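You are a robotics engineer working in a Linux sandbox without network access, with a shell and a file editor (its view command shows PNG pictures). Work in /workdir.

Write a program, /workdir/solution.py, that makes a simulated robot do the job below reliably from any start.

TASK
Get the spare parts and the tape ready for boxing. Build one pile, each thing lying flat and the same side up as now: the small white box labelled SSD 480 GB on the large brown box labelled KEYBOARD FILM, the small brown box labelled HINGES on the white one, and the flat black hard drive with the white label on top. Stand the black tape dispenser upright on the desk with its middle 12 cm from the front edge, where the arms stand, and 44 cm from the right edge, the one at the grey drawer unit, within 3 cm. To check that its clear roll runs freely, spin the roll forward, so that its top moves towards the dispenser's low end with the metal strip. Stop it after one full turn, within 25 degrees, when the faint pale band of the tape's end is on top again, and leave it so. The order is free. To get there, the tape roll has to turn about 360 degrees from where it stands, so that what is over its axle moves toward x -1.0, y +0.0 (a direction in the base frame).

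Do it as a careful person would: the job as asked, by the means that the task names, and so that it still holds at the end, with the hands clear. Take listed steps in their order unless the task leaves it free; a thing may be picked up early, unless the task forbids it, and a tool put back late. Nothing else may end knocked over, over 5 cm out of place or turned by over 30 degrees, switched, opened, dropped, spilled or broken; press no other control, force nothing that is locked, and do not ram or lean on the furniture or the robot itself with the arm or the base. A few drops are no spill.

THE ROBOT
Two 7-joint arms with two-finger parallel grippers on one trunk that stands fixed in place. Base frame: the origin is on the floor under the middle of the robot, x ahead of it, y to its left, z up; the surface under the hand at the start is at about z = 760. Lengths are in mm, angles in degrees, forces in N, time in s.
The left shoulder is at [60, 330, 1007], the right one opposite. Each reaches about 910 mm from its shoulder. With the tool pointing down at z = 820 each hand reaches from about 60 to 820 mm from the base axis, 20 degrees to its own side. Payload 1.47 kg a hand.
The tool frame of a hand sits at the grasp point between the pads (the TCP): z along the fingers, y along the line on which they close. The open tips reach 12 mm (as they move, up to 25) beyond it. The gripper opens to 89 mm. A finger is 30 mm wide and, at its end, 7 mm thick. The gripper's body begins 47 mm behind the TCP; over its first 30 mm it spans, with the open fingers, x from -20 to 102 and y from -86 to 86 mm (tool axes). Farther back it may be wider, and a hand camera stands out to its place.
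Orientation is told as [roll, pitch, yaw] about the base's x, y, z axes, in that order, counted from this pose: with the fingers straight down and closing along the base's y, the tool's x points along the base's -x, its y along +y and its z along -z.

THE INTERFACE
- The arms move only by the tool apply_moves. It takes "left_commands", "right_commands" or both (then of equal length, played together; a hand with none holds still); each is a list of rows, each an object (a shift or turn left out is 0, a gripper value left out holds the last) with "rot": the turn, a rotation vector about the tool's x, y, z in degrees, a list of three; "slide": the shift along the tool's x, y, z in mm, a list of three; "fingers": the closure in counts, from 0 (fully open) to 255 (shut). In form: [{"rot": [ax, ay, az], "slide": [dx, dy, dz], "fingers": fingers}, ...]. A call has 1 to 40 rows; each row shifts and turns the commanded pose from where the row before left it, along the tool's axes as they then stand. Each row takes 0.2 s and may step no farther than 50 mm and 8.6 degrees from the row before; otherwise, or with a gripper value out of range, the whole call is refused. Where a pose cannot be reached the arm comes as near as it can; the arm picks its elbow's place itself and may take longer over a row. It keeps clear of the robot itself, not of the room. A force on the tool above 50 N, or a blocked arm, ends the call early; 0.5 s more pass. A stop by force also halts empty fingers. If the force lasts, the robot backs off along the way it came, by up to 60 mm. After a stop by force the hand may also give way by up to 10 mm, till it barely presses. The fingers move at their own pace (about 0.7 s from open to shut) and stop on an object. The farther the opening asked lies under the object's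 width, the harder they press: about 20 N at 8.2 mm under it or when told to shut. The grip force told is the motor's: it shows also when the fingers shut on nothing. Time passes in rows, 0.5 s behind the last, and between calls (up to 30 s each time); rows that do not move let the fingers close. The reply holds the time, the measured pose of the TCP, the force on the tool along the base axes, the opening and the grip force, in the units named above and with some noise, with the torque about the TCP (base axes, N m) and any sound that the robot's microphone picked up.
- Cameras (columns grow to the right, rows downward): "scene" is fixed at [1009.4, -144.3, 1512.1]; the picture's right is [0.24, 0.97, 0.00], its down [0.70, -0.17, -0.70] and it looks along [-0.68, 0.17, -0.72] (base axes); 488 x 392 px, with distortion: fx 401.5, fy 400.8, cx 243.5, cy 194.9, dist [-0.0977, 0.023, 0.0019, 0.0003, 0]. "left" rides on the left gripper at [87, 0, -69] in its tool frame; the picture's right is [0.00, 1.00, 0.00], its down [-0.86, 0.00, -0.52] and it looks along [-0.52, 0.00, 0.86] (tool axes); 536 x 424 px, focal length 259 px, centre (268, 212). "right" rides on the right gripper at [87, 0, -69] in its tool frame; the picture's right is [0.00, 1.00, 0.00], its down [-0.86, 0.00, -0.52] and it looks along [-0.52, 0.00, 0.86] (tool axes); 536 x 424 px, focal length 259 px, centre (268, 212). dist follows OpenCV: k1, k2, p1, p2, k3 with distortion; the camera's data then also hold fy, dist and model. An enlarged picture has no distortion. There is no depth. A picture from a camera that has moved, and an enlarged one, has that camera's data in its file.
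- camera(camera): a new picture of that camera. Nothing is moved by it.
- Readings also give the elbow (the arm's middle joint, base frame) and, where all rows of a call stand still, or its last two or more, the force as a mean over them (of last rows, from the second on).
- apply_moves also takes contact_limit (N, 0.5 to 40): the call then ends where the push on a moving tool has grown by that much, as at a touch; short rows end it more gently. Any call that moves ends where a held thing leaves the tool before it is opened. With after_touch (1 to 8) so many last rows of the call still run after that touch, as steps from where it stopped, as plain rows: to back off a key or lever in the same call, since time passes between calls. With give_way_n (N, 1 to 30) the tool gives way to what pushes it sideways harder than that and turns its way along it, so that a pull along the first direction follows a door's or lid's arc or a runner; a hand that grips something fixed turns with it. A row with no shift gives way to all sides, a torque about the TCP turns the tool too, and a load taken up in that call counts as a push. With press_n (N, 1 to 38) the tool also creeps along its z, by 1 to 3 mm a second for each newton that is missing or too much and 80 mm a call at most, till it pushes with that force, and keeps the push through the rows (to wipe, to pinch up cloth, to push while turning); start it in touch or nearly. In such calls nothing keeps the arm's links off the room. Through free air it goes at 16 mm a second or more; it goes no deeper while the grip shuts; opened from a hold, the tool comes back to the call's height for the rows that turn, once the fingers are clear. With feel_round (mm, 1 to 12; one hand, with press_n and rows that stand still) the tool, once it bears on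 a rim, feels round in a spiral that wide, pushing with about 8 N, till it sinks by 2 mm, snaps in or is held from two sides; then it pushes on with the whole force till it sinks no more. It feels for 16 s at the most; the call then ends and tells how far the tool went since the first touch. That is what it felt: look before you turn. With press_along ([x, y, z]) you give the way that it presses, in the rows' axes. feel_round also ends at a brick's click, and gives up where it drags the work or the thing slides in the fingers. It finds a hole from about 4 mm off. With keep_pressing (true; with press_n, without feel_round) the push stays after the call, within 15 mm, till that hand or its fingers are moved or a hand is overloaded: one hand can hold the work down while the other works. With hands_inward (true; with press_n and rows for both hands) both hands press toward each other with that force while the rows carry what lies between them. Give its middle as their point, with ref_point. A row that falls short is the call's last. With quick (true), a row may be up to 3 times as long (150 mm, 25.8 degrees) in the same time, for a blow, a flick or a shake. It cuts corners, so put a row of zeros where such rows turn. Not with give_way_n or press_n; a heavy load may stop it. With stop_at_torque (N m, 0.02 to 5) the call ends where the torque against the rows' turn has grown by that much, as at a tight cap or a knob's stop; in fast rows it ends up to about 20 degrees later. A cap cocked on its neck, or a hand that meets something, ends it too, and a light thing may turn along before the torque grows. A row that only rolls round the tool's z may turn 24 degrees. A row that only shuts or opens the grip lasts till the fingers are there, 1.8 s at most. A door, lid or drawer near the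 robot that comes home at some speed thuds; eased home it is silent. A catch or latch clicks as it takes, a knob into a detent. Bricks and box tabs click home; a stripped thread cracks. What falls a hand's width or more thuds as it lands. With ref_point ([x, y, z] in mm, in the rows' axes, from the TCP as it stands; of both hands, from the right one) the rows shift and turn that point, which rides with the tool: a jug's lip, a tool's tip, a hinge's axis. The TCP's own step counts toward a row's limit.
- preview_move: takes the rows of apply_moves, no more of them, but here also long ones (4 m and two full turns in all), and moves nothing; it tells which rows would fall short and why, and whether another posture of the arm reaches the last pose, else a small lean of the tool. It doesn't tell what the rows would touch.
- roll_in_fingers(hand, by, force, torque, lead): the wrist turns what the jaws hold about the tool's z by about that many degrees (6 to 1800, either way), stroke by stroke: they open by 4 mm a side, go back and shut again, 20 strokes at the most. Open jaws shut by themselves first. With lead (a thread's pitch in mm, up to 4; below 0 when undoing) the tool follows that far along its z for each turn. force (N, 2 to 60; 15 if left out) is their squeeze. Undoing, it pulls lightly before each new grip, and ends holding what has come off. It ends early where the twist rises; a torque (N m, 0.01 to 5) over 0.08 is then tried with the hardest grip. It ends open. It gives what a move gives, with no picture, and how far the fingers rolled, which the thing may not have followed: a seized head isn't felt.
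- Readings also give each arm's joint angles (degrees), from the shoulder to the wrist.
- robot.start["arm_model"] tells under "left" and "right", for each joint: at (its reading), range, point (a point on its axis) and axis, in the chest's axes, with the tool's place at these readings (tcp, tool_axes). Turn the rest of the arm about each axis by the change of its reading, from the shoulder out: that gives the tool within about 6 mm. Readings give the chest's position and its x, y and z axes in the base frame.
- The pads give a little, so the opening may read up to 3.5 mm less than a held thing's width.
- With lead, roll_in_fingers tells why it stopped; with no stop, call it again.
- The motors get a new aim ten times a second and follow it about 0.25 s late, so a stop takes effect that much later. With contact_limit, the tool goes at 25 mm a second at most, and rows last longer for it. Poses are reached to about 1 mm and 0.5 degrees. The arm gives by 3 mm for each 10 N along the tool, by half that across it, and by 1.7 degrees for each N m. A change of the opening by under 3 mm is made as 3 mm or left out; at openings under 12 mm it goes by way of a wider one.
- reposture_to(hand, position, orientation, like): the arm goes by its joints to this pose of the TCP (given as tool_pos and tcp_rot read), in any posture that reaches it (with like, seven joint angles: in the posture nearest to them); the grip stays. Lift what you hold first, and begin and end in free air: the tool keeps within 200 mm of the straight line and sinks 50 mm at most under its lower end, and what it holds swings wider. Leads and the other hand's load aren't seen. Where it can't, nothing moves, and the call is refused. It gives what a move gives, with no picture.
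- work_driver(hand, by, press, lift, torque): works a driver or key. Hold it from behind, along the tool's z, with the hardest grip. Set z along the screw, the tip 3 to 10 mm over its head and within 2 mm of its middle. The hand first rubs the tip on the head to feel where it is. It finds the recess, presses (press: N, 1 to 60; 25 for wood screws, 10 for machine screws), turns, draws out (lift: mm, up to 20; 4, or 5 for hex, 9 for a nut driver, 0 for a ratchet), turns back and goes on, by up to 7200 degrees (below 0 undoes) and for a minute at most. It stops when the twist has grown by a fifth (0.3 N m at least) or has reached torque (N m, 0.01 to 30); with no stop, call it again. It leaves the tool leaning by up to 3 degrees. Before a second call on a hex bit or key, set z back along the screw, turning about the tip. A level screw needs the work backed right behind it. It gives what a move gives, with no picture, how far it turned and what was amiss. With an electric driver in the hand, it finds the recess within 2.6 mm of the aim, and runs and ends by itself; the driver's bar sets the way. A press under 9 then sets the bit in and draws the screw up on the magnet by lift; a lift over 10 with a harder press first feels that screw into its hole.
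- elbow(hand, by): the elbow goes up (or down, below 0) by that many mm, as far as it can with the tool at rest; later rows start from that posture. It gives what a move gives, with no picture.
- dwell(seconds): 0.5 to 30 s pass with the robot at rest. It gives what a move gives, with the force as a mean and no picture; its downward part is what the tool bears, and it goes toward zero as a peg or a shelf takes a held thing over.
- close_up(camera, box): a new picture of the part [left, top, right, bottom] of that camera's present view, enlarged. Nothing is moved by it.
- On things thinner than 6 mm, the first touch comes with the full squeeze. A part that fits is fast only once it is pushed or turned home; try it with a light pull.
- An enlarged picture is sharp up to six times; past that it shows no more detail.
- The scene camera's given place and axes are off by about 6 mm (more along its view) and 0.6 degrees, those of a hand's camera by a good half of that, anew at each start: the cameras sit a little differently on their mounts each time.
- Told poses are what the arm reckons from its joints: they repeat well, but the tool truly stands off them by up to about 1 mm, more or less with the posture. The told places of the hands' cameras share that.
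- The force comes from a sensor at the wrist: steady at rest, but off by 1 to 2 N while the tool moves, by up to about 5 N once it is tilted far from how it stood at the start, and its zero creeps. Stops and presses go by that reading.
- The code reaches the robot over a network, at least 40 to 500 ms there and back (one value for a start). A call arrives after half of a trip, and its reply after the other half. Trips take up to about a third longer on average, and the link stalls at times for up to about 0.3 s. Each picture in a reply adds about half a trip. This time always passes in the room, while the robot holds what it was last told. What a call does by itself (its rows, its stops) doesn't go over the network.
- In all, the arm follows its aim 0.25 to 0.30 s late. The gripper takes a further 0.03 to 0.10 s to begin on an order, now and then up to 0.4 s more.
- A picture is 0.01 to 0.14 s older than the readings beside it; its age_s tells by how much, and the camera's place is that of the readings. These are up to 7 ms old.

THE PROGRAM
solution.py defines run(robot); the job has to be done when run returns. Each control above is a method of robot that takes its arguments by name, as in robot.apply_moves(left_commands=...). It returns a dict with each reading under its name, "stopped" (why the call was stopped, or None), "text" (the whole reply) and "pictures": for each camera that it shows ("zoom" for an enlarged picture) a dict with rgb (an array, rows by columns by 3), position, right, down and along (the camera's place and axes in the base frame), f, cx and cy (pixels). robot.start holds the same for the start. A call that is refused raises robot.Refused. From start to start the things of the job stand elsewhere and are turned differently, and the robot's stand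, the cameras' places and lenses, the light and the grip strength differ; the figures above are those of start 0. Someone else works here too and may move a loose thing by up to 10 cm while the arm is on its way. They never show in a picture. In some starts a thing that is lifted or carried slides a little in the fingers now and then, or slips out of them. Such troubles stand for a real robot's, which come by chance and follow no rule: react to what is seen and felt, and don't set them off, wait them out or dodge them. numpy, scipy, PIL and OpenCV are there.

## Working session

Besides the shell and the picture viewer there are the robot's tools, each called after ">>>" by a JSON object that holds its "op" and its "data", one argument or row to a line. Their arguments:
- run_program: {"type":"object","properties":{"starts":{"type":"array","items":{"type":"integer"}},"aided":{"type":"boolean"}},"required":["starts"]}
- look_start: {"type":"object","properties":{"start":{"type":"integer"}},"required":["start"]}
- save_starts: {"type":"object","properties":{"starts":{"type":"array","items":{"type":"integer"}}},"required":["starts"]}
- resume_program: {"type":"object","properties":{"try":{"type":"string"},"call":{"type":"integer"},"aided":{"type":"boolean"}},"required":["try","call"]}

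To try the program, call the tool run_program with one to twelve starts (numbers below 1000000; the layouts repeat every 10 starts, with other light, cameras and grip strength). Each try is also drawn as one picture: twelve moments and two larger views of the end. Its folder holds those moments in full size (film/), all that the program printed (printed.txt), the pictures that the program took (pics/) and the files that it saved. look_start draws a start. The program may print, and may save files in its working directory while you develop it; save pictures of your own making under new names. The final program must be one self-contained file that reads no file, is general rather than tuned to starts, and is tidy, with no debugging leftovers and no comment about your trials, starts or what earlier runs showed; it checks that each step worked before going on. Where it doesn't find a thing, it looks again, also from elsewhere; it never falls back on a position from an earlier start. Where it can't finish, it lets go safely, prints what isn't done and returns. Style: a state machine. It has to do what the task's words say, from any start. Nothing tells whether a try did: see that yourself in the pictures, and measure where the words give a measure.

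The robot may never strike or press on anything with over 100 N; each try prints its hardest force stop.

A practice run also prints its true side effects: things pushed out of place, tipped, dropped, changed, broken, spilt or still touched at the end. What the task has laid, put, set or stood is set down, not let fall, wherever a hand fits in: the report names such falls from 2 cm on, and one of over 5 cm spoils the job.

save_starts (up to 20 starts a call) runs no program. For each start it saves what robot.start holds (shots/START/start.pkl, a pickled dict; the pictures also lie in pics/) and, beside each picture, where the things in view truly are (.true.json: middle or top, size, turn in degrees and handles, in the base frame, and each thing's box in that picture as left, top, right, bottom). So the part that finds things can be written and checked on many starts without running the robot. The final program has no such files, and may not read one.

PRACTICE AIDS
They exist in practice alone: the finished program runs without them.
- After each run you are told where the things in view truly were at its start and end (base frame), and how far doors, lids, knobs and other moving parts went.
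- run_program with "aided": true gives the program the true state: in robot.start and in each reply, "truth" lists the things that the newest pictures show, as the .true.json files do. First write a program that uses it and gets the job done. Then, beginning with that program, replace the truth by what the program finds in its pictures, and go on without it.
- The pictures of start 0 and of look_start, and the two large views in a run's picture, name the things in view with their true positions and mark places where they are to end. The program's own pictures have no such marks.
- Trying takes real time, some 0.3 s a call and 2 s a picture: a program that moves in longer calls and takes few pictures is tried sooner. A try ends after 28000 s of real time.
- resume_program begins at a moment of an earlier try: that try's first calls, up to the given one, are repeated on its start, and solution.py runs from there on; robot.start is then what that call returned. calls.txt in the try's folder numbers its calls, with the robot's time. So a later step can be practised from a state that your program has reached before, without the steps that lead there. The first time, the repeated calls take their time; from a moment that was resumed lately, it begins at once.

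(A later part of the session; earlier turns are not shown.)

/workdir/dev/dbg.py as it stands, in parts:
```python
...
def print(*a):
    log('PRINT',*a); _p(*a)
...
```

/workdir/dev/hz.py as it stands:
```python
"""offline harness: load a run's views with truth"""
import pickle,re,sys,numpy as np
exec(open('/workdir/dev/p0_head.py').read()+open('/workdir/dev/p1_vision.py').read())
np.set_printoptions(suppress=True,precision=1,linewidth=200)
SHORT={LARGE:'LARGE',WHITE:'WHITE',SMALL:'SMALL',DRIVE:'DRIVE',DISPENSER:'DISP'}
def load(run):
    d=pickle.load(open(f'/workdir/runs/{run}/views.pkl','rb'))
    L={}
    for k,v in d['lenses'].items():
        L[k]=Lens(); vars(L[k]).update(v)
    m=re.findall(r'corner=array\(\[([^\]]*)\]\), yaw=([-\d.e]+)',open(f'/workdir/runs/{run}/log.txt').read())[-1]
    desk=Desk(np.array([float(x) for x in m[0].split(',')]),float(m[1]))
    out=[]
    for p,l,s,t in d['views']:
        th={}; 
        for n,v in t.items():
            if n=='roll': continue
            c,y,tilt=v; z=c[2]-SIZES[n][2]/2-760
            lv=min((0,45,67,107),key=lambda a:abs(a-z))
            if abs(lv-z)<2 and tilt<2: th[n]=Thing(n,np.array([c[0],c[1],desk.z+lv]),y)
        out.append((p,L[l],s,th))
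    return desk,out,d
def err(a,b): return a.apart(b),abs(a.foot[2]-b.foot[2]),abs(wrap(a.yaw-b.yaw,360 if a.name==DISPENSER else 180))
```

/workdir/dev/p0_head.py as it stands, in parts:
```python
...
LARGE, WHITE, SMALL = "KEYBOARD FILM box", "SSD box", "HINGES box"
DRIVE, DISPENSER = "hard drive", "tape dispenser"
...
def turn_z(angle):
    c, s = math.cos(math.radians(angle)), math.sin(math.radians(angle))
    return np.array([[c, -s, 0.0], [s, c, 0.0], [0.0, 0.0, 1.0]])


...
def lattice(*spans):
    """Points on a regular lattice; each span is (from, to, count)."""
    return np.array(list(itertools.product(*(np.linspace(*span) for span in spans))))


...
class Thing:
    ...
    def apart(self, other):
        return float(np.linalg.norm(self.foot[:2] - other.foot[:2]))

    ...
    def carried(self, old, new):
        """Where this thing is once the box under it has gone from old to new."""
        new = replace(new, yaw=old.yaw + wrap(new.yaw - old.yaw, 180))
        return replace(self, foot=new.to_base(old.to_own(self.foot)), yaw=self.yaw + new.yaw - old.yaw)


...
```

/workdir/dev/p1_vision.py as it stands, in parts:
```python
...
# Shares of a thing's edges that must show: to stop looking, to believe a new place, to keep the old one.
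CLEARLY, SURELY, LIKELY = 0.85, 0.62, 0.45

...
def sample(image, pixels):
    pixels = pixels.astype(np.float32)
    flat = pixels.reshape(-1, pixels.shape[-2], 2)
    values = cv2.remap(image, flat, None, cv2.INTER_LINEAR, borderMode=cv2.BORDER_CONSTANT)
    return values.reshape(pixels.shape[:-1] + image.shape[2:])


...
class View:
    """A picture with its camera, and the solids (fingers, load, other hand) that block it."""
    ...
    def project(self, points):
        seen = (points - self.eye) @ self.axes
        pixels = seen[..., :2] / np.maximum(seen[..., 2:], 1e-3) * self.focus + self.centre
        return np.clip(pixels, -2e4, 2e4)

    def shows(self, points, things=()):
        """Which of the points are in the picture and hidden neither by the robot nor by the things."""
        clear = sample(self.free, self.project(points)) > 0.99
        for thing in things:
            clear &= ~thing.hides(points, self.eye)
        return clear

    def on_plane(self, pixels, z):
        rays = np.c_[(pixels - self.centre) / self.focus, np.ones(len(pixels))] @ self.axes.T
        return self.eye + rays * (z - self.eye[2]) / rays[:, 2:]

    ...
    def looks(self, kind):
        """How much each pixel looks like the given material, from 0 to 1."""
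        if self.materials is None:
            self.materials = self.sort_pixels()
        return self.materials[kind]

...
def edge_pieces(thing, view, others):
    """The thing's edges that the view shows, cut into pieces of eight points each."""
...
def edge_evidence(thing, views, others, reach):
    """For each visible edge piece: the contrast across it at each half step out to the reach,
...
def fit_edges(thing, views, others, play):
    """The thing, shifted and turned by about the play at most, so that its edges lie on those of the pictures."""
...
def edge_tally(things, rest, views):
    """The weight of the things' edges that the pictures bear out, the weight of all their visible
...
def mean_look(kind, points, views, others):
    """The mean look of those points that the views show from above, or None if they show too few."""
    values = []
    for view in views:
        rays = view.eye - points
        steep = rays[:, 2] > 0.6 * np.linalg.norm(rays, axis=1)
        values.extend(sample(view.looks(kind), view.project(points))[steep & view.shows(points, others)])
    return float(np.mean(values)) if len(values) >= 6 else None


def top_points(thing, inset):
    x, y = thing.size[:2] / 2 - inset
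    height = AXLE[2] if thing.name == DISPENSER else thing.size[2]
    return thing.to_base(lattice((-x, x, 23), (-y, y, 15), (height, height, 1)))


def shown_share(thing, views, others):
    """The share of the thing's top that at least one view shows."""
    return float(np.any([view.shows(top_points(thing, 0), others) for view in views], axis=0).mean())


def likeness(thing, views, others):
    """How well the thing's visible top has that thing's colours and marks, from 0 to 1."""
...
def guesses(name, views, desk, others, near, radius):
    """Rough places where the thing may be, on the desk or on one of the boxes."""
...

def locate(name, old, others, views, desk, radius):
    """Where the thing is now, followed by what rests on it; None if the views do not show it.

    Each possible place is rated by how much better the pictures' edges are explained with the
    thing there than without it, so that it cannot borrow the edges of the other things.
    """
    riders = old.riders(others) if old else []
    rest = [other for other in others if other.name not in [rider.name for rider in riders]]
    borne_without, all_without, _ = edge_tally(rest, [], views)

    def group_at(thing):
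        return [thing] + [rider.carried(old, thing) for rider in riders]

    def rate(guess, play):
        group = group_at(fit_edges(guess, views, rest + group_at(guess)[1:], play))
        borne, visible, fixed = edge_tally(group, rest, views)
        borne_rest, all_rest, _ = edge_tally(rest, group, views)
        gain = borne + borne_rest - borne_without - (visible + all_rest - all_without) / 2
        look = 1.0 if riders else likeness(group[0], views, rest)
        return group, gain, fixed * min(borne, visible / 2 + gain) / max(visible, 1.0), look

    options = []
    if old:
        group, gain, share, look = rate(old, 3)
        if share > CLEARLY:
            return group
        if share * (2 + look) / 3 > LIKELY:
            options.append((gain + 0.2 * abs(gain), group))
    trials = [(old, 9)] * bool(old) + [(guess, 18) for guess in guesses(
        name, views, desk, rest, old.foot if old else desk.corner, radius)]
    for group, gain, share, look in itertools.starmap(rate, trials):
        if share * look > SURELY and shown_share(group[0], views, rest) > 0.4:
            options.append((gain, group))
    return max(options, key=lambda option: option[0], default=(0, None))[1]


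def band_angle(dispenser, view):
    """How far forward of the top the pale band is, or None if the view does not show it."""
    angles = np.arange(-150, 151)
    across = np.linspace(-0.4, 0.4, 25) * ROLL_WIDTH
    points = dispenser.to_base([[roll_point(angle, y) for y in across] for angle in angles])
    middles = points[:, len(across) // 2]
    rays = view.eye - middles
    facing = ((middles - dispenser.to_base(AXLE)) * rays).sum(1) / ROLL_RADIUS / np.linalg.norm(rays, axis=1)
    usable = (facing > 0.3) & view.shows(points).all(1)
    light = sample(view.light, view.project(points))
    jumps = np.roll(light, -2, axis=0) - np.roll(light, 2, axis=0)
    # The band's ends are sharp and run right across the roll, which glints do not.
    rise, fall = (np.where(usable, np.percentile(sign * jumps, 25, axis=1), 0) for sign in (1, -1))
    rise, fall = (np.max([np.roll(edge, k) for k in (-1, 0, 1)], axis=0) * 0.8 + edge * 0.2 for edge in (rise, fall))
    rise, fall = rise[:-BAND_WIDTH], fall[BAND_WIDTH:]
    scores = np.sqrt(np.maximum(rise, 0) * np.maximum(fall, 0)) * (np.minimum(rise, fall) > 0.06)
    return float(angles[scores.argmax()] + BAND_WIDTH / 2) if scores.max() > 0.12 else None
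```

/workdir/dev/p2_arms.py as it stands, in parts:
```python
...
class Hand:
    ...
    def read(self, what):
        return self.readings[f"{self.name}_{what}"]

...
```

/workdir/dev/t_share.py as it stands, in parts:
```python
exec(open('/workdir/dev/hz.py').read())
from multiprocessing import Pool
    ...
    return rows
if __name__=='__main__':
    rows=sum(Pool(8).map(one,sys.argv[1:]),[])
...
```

```bash
cd /workdir; cat > dev/ovb.py <<'E'
exec(open('/workdir/dev/hz.py').read())
ims=[]
for spec in sys.argv[2:]:
    run,i,n=spec.split(':'); n={v:k for k,v in SHORT.items()}[n]
    desk,V,_=load(run); p,l,s,th=V[int(i)]; v=View(p,l,s); t=th[n]; oth=[o for o in th.values() if o is not t]
    t=fit_edges(t,[v],oth,3)
    c,_,w=edge_evidence(t,[v],oth,4); near=c[:,6:11].max(1); b=(near>0.09)&(near>0.6*c.max(1))
    px=v.project(edge_pieces(t,v,oth)); lo=px.reshape(-1,2).min(0)-25; hi=px.reshape(-1,2).max(0)+25; k=420/(hi-lo).max()
    im=cv2.warpAffine((255*(v.rgb[...,::-1]/255)**0.6).astype(np.uint8),np.array([[k,0,-k*lo[0]],[0,k,-k*lo[1]]]),(420,420),flags=cv2.INTER_CUBIC)
    for q,ok in zip(px,b):
        for u in q[::2]: cv2.circle(im,tuple(((u-lo)*k).round().astype(int).tolist()),1,(0,255,0) if ok else (0,0,255),-1)
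    cv2.putText(im,spec[4:],(3,12),0,0.45,(0,255,255),1); ims.append(im)
while len(ims)%3: ims.append(ims[0]*0)
cv2.imwrite(sys.argv[1],np.vstack([np.hstack(ims[i:i+3]) for i in range(0,len(ims),3)]))
E
python3 dev/ovb.py /tmp/a.png 007_start0:78:DRIVE 008_start30:40:DRIVE 008_start36:89:DRIVE 008_start36:73:DRIVE 008_start34:52:DRIVE 008_start33:48:DISP
```

```text
(no output)
```

View /tmp/a.png

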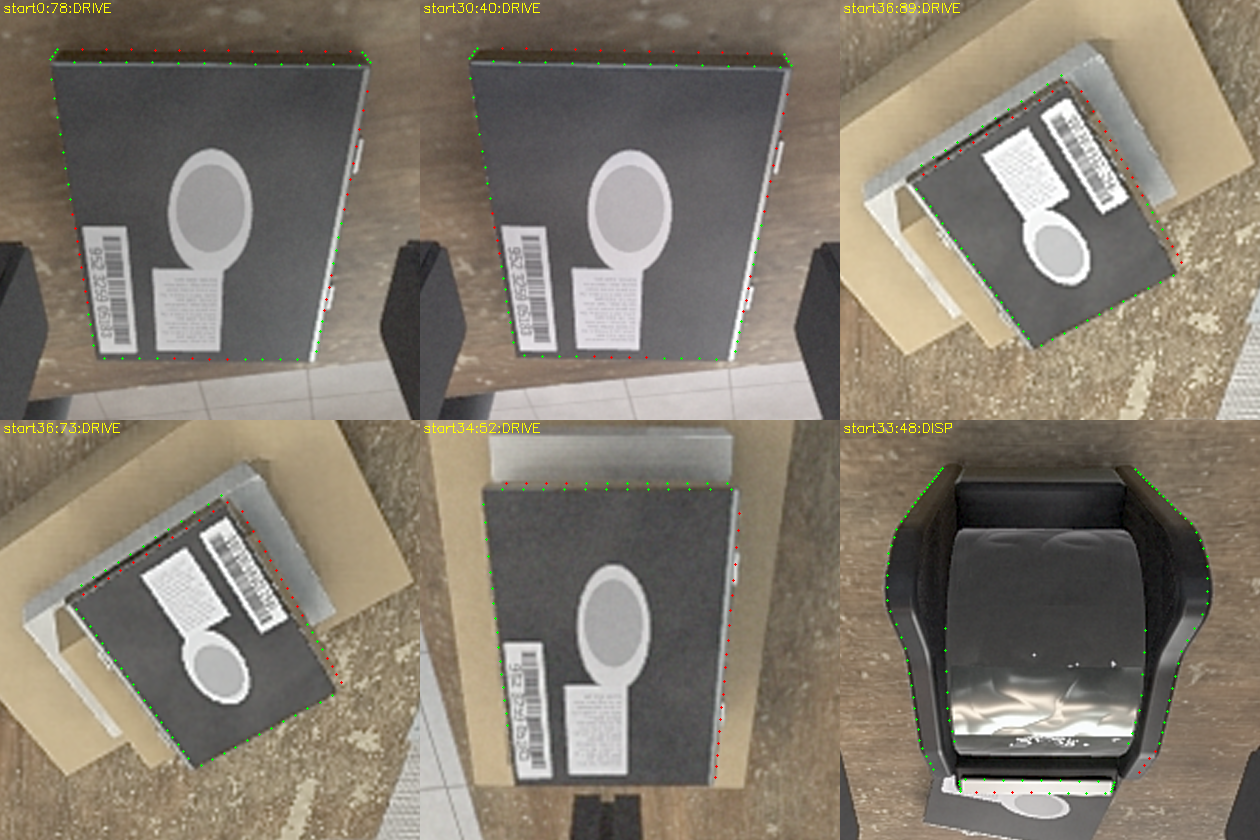

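```bash
cd /workdir; for r in 0.45 0.3; do sed -i -E "s/\(near > 0\.[0-9]+ \* contrast.max\(1\)\)/(near > $r * contrast.max(1))/" dev/p1_vision.py; echo ratio $r; python3 dev/t_share.py $(cd runs; ls -d 008_*) 007_start0 | grep -v low:; done
```

```text
ratio 0.45
DISP 304 err [1.41, 2.5, 4.17] true share [0.63, 0.8, 0.91, 1.0] like [0.0, 1.0, 1.0] | near wrong [0.48, 0.73, 0.95] far wrong [0.0, 0.41, 1.0]
DRIVE 106 err [1.19, 2.06, 3.44] true share [0.73, 0.78, 0.88, 1.0] like [0.0, 1.0, 1.0] | near wrong [0.41, 0.66, 0.78] far wrong [0.0, 0.43, 0.8]
DRIVE^ 38 err [1.83, 2.87, 3.54] true share [0.42, 0.42, 0.62, 0.82] like [1.0, 1.0, 1.0] | near wrong [0.2, 0.58, 0.7] far wrong [0.0, 0.21, 0.47]
LARGE 1 err [0.67, 0.67, 0.67] true share [0.97, 0.97, 0.97, 0.97] like [1.0, 1.0, 1.0] | near wrong [0.0, 0.0, 0.0] far wrong [0.0, 0.0, 0.0]
LARGE+r 92 err [1.12, 1.64, 2.69] true share [0.0, 0.8, 0.84, 0.92] like [1.0, 1.0, 1.0] | near wrong [0.21, 0.56, 0.68] far wrong [0.0, 0.24, 0.46]
SMALL 32 err [0.95, 1.58, 2.34] true share [0.67, 0.78, 0.89, 0.96] like [1.0, 1.0, 1.0] | near wrong [0.0, 0.47, 0.65] far wrong [0.0, 0.15, 0.34]
SMALL^ 52 err [1.12, 1.8, 2.12] true share [0.54, 0.64, 0.66, 0.95] like [1.0, 1.0, 1.0] | near wrong [0.23, 0.6, 0.68] far wrong [0.0, 0.25, 0.34]
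WHITE 26 err [1.12, 1.96, 2.39] true share [0.91, 0.93, 0.98, 1.0] like [1.0, 1.0, 1.0] | near wrong [0.0, 0.47, 0.7] far wrong [0.0, 0.0, 0.16]
WHITE^ 14 err [0.95, 1.89, 2.06] true share [0.69, 0.73, 0.89, 1.0] like [1.0, 1.0, 1.0] | near wrong [0.32, 0.53, 0.59] far wrong [0.0, 0.22, 0.37]
ratio 0.3
DISP 304 err [1.41, 2.5, 4.17] true share [0.59, 0.81, 0.95, 1.0] like [0.0, 1.0, 1.0] | near wrong [0.51, 0.8, 1.0] far wrong [0.0, 0.43, 1.0]
DRIVE 106 err [1.19, 2.06, 3.44] true share [0.87, 0.91, 0.99, 1.0] like [0.0, 1.0, 1.0] | near wrong [0.42, 0.69, 0.92] far wrong [0.0, 0.43, 0.8]
DRIVE^ 38 err [1.83, 2.87, 3.54] true share [0.58, 0.58, 0.66, 0.88] like [1.0, 1.0, 1.0] | near wrong [0.28, 0.64, 0.71] far wrong [0.0, 0.28, 0.47]
LARGE 1 err [0.67, 0.67, 0.67] true share [1.0, 1.0, 1.0, 1.0] like [1.0, 1.0, 1.0] | near wrong [0.0, 0.0, 0.0] far wrong [0.0, 0.0, 0.0]
LARGE+r 92 err [1.12, 1.64, 2.69] true share [0.0, 0.84, 0.86, 0.96] like [1.0, 1.0, 1.0] | near wrong [0.24, 0.6, 0.71] far wrong [0.0, 0.24, 0.46]
SMALL 32 err [0.95, 1.58, 2.34] true share [0.67, 0.78, 0.89, 0.97] like [1.0, 1.0, 1.0] | near wrong [0.0, 0.47, 0.65] far wrong [0.0, 0.15, 0.34]
SMALL^ 52 err [1.12, 1.8, 2.12] true share [0.54, 0.64, 0.66, 0.95] like [1.0, 1.0, 1.0] | near wrong [0.28, 0.61, 0.68] far wrong [0.0, 0.24, 0.33]
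WHITE 26 err [1.12, 1.96, 2.39] true share [1.0, 1.0, 1.0, 1.0] like [1.0, 1.0, 1.0] | near wrong [0.0, 0.47, 0.75] far wrong [0.0, 0.0, 0.16]
WHITE^ 14 err [0.95, 1.89, 2.06] true share [0.97, 0.97, 1.0, 1.0] like [1.0, 1.0, 1.0] | near wrong [0.34, 0.53, 0.59] far wrong [0.0, 0.22, 0.33]
```

```bash
cd /workdir; sed -i -E "s/\(near > 0\.[0-9]+ \* contrast.max\(1\)\)/(near > 0.4 * contrast.max(1))/" dev/p1_vision.py; python3 - <<'E'
p='dev/p1_vision.py'; s=open(p).read()
a=s.index('def locate('); b=s.index('def band_angle(')
s=s[:a]+'''def locate(name, old, others, views, desk, radius):
    """Where the thing is now, followed by what rests on it; None if the views do not show it.

    Each possible place is rated by how much better the pictures' edges are explained with the
    thing there than without it, so that it cannot borrow the edges of the other things.
    """
    riders = old.riders(others) if old else []
    rest = [other for other in others if other.name not in [rider.name for rider in riders]]
    borne_without, all_without, _ = edge_tally(rest, [], views)
    options = []

    def group_at(thing):
        return [thing] + [rider.carried(old, thing) for rider in riders]

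    def consider(guess, play):
        group = group_at(fit_edges(guess, views, rest + group_at(guess)[1:], play))
        borne, visible, fixed = edge_tally(group, rest, views)
        if not fixed:
            return
        borne_rest, all_rest, _ = edge_tally(rest, group, views)
        gain = borne + borne_rest - borne_without - (visible + all_rest - all_without) / 2
        look = 1.0 if name == LARGE else likeness(group[0], views, rest)
        sure = look * min(borne / visible, 0.5 + gain / visible)
        if guess is old and play <= 3:
            if borne / visible > LIKELY and look > 0.3:
                options.append((gain + 0.1 * visible, sure, group))
        elif sure > SURELY and (name == LARGE or shown_share(group[0], views, rest) > 0.4):
            options.append((gain, sure, group))

    def best():
        return max(options, key=lambda option: option[0], default=(0.0, 0.0, None))

    if old:
        consider(old, 3)
        consider(old, 18)
    if best()[1] < CLEARLY:
        for guess in guesses(name, views, desk, rest, old.foot if old else desk.corner, radius):
            consider(guess, 18)
    return best()[2]


'''+s[b:]
s=s.replace("0.85, 0.62, 0.45","0.85, 0.65, 0.5")
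s=s.replace('''    """The mean look of those points that the views show from above, or None if they show too few."""
    values = []
    for view in views:
        rays = view.eye - points
        steep = rays[:, 2] > 0.6 * np.linalg.norm(rays, axis=1)
        values.extend(sample(view.looks(kind), view.project(points))[steep & view.shows(points, others)])
''','''    """The mean look of those points that the views overlook, or None if they are too few."""
    values = []
    for view in views:
        values.extend(sample(view.looks(kind), view.project(points))[view.overlooks(points, others)])
''')
s=s.replace('''    """The share of the thing's top that at least one view shows."""
    return float(np.any([view.shows(top_points(thing, 0), others)''','''    """The share of the thing's top that at least one view overlooks."""
    return float(np.any([view.overlooks(top_points(thing, 0), others)''')
s=s.replace('''    def on_plane(self''','''    def overlooks(self, points, things=()):
        """Which of the points it shows from high enough above to judge their colour."""
        rays = self.eye - points
        return self.shows(points, things) & (rays[:, 2] > 0.55 * np.linalg.norm(rays, axis=1))

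    def on_plane(self''')
open(p,'w').write(s)
E
cat > dev/t_loc.py <<'E'
exec(open('/workdir/dev/hz.py').read())
from multiprocessing import Pool
import time
cv2.setNumThreads(1)
def one(run):
    desk,V,_=load(run); rng=np.random.default_rng(1); rows=[]; nd=0
    for i,(p,l,s,th) in enumerate(V):
        if i<10 or len(th)<5: continue
        v=View(p,l,s)
        for n,t in th.items():
            oth=[o for o in th.values() if o is not t]; riders=t.riders(oth)
            if riders and n!=LARGE: continue
            rest=[o for o in oth if o.name not in [r.name for r in riders]]
            if np.linalg.norm(v.eye-t.foot)>420 or shown_share(t,[v],rest)<(0.5 if n==LARGE else 0.9): continue
            if n==DISPENSER:
                nd+=1
                if nd%5: continue
            for k in range(3):
                a=rng.uniform(0,360); r=(0,rng.uniform(8,30),rng.uniform(40,100))[k]
                g=replace(t,foot=t.foot+r*turn_z(a)[:,0],yaw=t.yaw+(rng.uniform(-12,12) if k else 0))
                t0=time.process_time()
                res=locate(n,g,rest+[q.carried(t,g) for q in riders],[v],desk,170.)
                e=err(res[0],t) if res else None
                kind='lost' if res is None else 'ok' if e[0]<4.5 and e[1]<3 and e[2]<4 else 'kept' if res[0].apart(g)<5 else 'wrong'
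                rows.append((SHORT[n]+('+r' if riders else '')+('^' if t.foot[2]>770 else ''),k,kind,run[-2:],i,e and np.round(e,0).tolist(),time.process_time()-t0))
    return rows
if __name__=='__main__':
    rows=sum(Pool(2).map(one,sys.argv[1:],1),[])
    for key in sorted({r[:2] for r in rows}):
        R=[r for r in rows if r[:2]==key]
        print(key,dict(Counter(r[2] for r in R)),'cpu %.2f'%np.mean([r[-1] for r in R]),[r[2:6] for r in R if r[2]!='ok'][:4])
E
time python3 dev/t_loc.py $(cd runs; ls -d 008_*) 007_start0
```

```text
('DISP', 0) {'ok': 43} cpu 0.05 []
('DISP', 1) {'ok': 41, 'lost': 1, 'wrong': 1} cpu 0.20 [('lost', '33', 48, None), ('wrong', '33', 76, [35.0, 0.0, 1.0])]
('DISP', 2) {'ok': 41, 'lost': 1, 'wrong': 1} cpu 0.49 [('lost', '33', 48, None), ('wrong', '39', 44, [7.0, 0.0, 0.0])]
('DRIVE', 0) {'ok': 74} cpu 0.05 []
('DRIVE', 1) {'ok': 71, 'wrong': 3} cpu 0.12 [('wrong', '31', 30, [5.0, 0.0, 1.0]), ('wrong', '33', 30, [5.0, 0.0, 1.0]), ('wrong', '33', 46, [5.0, 0.0, 1.0])]
('DRIVE', 2) {'ok': 72, 'wrong': 2} cpu 0.51 [('wrong', '33', 30, [5.0, 0.0, 1.0]), ('wrong', '33', 46, [5.0, 0.0, 1.0])]
('DRIVE^', 0) {'ok': 29} cpu 0.53 []
('DRIVE^', 1) {'ok': 27, 'lost': 1, 'kept': 1} cpu 0.63 [('lost', '36', 73, None), ('kept', '36', 89, [10.0, 0.0, 0.0])]
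('DRIVE^', 2) {'ok': 26, 'lost': 3} cpu 1.00 [('lost', '36', 57, None), ('lost', '36', 73, None), ('lost', '36', 89, None)]
('LARGE', 0) {'ok': 2} cpu 0.02 []
('LARGE', 1) {'ok': 2} cpu 0.33 []
('LARGE', 2) {'ok': 2} cpu 0.33 []
('LARGE+r', 0) {'ok': 60} cpu 0.06 []
('LARGE+r', 1) {'ok': 51, 'lost': 8, 'wrong': 1} cpu 0.13 [('lost', '30', 44, None), ('lost', '31', 38, None), ('wrong', '31', 70, [33.0, 0.0, 0.0]), ('lost', '32', 30, None)]
('LARGE+r', 2) {'ok': 33, 'lost': 25, 'wrong': 2} cpu 0.32 [('lost', '30', 44, None), ('lost', '30', 68, None), ('lost', '31', 34, None), ('lost', '31', 38, None)]
('SMALL', 0) {'ok': 29} cpu 0.05 []
('SMALL', 1) {'ok': 29} cpu 0.04 []
('SMALL', 2) {'ok': 29} cpu 0.57 []
('SMALL^', 0) {'ok': 46} cpu 0.25 []
('SMALL^', 1) {'lost': 6, 'ok': 40} cpu 0.36 [('lost', '30', 22, None), ('lost', '31', 22, None), ('lost', '33', 22, None), ('lost', '36', 22, None)]
('SMALL^', 2) {'lost': 7, 'ok': 39} cpu 0.91 [('lost', '30', 22, None), ('lost', '31', 22, None), ('lost', '32', 36, None), ('lost', '33', 22, None)]
('WHITE', 0) {'ok': 26} cpu 0.02 []
('WHITE', 1) {'ok': 26} cpu 0.02 []
('WHITE', 2) {'ok': 26} cpu 0.38 []
('WHITE^', 0) {'ok': 13} cpu 0.07 []
('WHITE^', 1) {'ok': 13} cpu 0.06 []
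('WHITE^', 2) {'ok': 13} cpu 0.57 []
real	2m31.940s
user	4m48.584s
sys	0m2.274s
```

```bash
cd /workdir; cat > /tmp/t.py <<'E'
exec(open('/workdir/dev/hz.py').read())
ims=[]
for run,i in (('008_start30',44),('008_start30',68),('008_start31',34),('008_start31',38),('008_start31',70),('008_start32',30)):
    desk,V,_=load(run); p,l,s,th=V[i]; v=View(p,l,s); t=th[LARGE]
    print(run,i,t.foot,t.yaw,[(g.foot,g.yaw) for g in guesses(LARGE,[v],desk,[th[DISPENSER]],t.foot,170)])
    row=[v.rgb[...,::-1]]+[np.dstack([v.looks(k)*255*(0.3+0.7*v.free)]*3) for k in ('card','wood')]
    ims.append(cv2.resize(np.hstack(row).astype(np.uint8),None,fx=.5,fy=.5,interpolation=cv2.INTER_AREA))
cv2.imwrite('/tmp/a.png',np.vstack([np.hstack(ims[i:i+2]) for i in (0,2,4)]))
E
python3 /tmp/t.py
```

```text
008_start30 44 [443.   -1.  760.2] -170.0 [(array([551.1,  19.8, 760.2]), np.float64(12.0)), (array([521.1,  13.8, 760.2]), np.float64(12.0))]
008_start30 68 [443.   -1.  760.2] -170.0 [(array([551.1,  19.8, 760.2]), np.float64(12.0)), (array([521.1,  13.8, 760.2]), np.float64(12.0)), (array([557.1, -10.2, 760.2]), np.float64(-72.0))]
008_start31 34 [593.  -30.  760.9] 10.0 [(array([ 584.9, -131. ,  760.9]), np.float64(-66.0)), (array([ 608.9, -104. ,  760.9]), np.float64(12.0)), (array([569.9, -71. , 760.9]), np.float64(-78.0)), (array([611.9, -74. , 760.9]), np.float64(24.0))]
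008_start31 38 [593.  -30.  760.9] 10.0 [(array([557.9, -17. , 760.9]), np.float64(78.0)), (array([584.9,  22. , 760.9]), np.float64(12.0)), (array([578.9,  58. , 760.9]), np.float64(72.0)), (array([533.9,   7. , 760.9]), np.float64(18.0))]
008_start31 70 [593.  -30.  760.9] 10.0 [(array([590.9, -35. , 760.9]), np.float64(6.0)), (array([572.9, -59. , 760.9]), np.float64(24.0)), (array([614.9, -53. , 760.9]), np.float64(48.0)), (array([578.9, -92. , 760.9]), np.float64(-12.0))]
008_start32 30 [584.   -2.  760.5] -88.0 [(array([506.5,  91.8, 760.5]), np.float64(0.0)), (array([476.5,  85.8, 760.5]), np.float64(24.0)), (array([434.5,  64.8, 760.5]), np.float64(78.0)), (array([446.5,  97.8, 760.5]), np.float64(78.0))]
```

View /tmp/a.png

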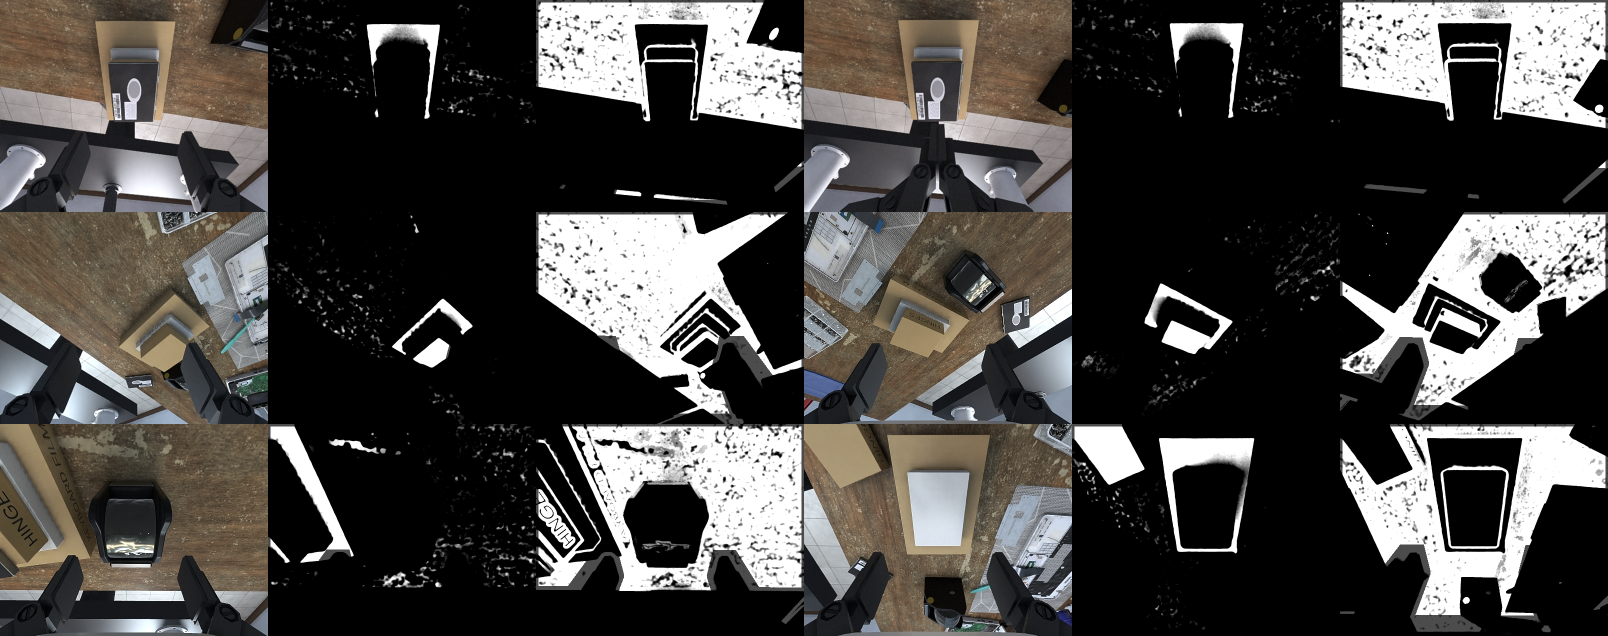

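```bash
cd /workdir; python3 - <<'E'
p='dev/p1_vision.py'; s=open(p).read()
s=s.replace('''            consider(guess, 18)
    return best()[2]
''','''            consider(guess, 18)
    if best()[1] < CLEARLY and old and name == LARGE:
        # Under a pile or a load it shows too little colour to be picked out, so its edges are sought all round.
        for x, y, turn in lattice((-102, 102, 7), (-102, 102, 7), (-9, 9, 2)):
            consider(replace(old, foot=old.foot + [x, y, 0], yaw=old.yaw + turn), 18)
    return best()[2]
''')
open(p,'w').write(s)
E
sed -i 's/            if n==DISPENSER:/            if ONLY and SHORT[n] not in ONLY: continue\n            if n==DISPENSER:/; s/^import time/import time,os\nONLY=os.environ.get("ONLY")/' dev/t_loc.py; time ONLY=LARGE python3 dev/t_loc.py $(cd runs; ls -d 008_*) 007_start0
```

```text
('LARGE', 0) {'ok': 2} cpu 0.02 []
('LARGE', 1) {'ok': 2} cpu 0.02 []
('LARGE', 2) {'ok': 2} cpu 0.31 []
('LARGE+r', 0) {'ok': 60} cpu 0.21 []
('LARGE+r', 1) {'ok': 60} cpu 0.31 []
('LARGE+r', 2) {'ok': 60} cpu 0.98 []
real	0m50.109s
user	1m34.040s
sys	0m0.539s
```

```bash
cd /workdir; grep -h basefit runs/008_*/log.txt | awk '{print $2,$NF}' | sort | tr '\n' ';'; echo; for s in 30 31 32 33 34 36 37 38 39; do grep -h 'band\|turned' runs/008_start$s/log.txt | python3 -c "
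import sys
o=[];b=None
for l in sys.stdin:
    w=l.split()
    if w[0]=='band': b=w[1]
    elif w[0]=='turned': o.append('%s/%s/%s'%(b,round(float(w[1])),round(float(w[4]))))
print($s,' '.join(o))"; done
```

```text
HINGES 0.51;HINGES 0.85;HINGES 0.88;HINGES 0.91;HINGES 0.95;HINGES 0.96;HINGES 0.96;HINGES 1.00;KEYBOARD 0.61;KEYBOARD 0.83;KEYBOARD 0.84;KEYBOARD 0.86;KEYBOARD 0.87;KEYBOARD 0.91;KEYBOARD 0.94;KEYBOARD 0.96;KEYBOARD 0.97;KEYBOARD 1.00;SSD 0.83;SSD 0.84;SSD 0.91;SSD 0.92;SSD 0.93;SSD 0.95;SSD 0.97;SSD 0.98;SSD 0.98;
30 -2.0/-2/0 None/40/42 None/82/84 None/124/126 None/165/166 None/208/209 None/249/251 None/292/294 None/334/336 0.0/360/361
31 -2.0/-2/0 None/40/41 None/82/84 None/125/126 None/168/167 None/209/210 None/251/251 None/294/293 -28.0/332/335 0.0/360/362
32 -1.0/-1/1 None/41/42 None/41/46 None/84/86 None/126/127 None/167/166 None/209/208 None/250/250 None/293/291 -28.0/332/333 -1.0/359/360
33 3.0/3/3 None/45/44 None/88/84 None/130/124 None/173/164 None/216/207 None/258/248 None/300/287 -37.0/323/324 -1.0/359/361
34 -1.0/-1/0 None/41/41 None/83/83 None/124/126 None/167/168 None/208/210 None/252/251 None/293/290 -30.0/330/331 0.0/360/361
36 -2.0/-2/0 None/40/42 None/82/83 None/124/124 None/166/165 None/209/207 None/249/248 None/292/290 -30.0/330/332 -1.0/359/361
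37 -2.0/-2/0 None/42/43 None/84/83 None/128/125 None/169/166 None/212/208 None/254/248 None/296/289 -32.0/328/330 None/359/363
38 -2.0/-2/0 None/40/42 None/82/83 None/124/123 None/166/164 None/206/204 None/248/245 None/290/287 -35.0/325/327 0.0/360/361
39 -1.0/-1/0 None/42/43 None/85/86 None/128/128 None/170/168 None/212/210 None/255/253 None/297/295 -27.0/333/336 7.0/367/364 -3.0/357/358
```

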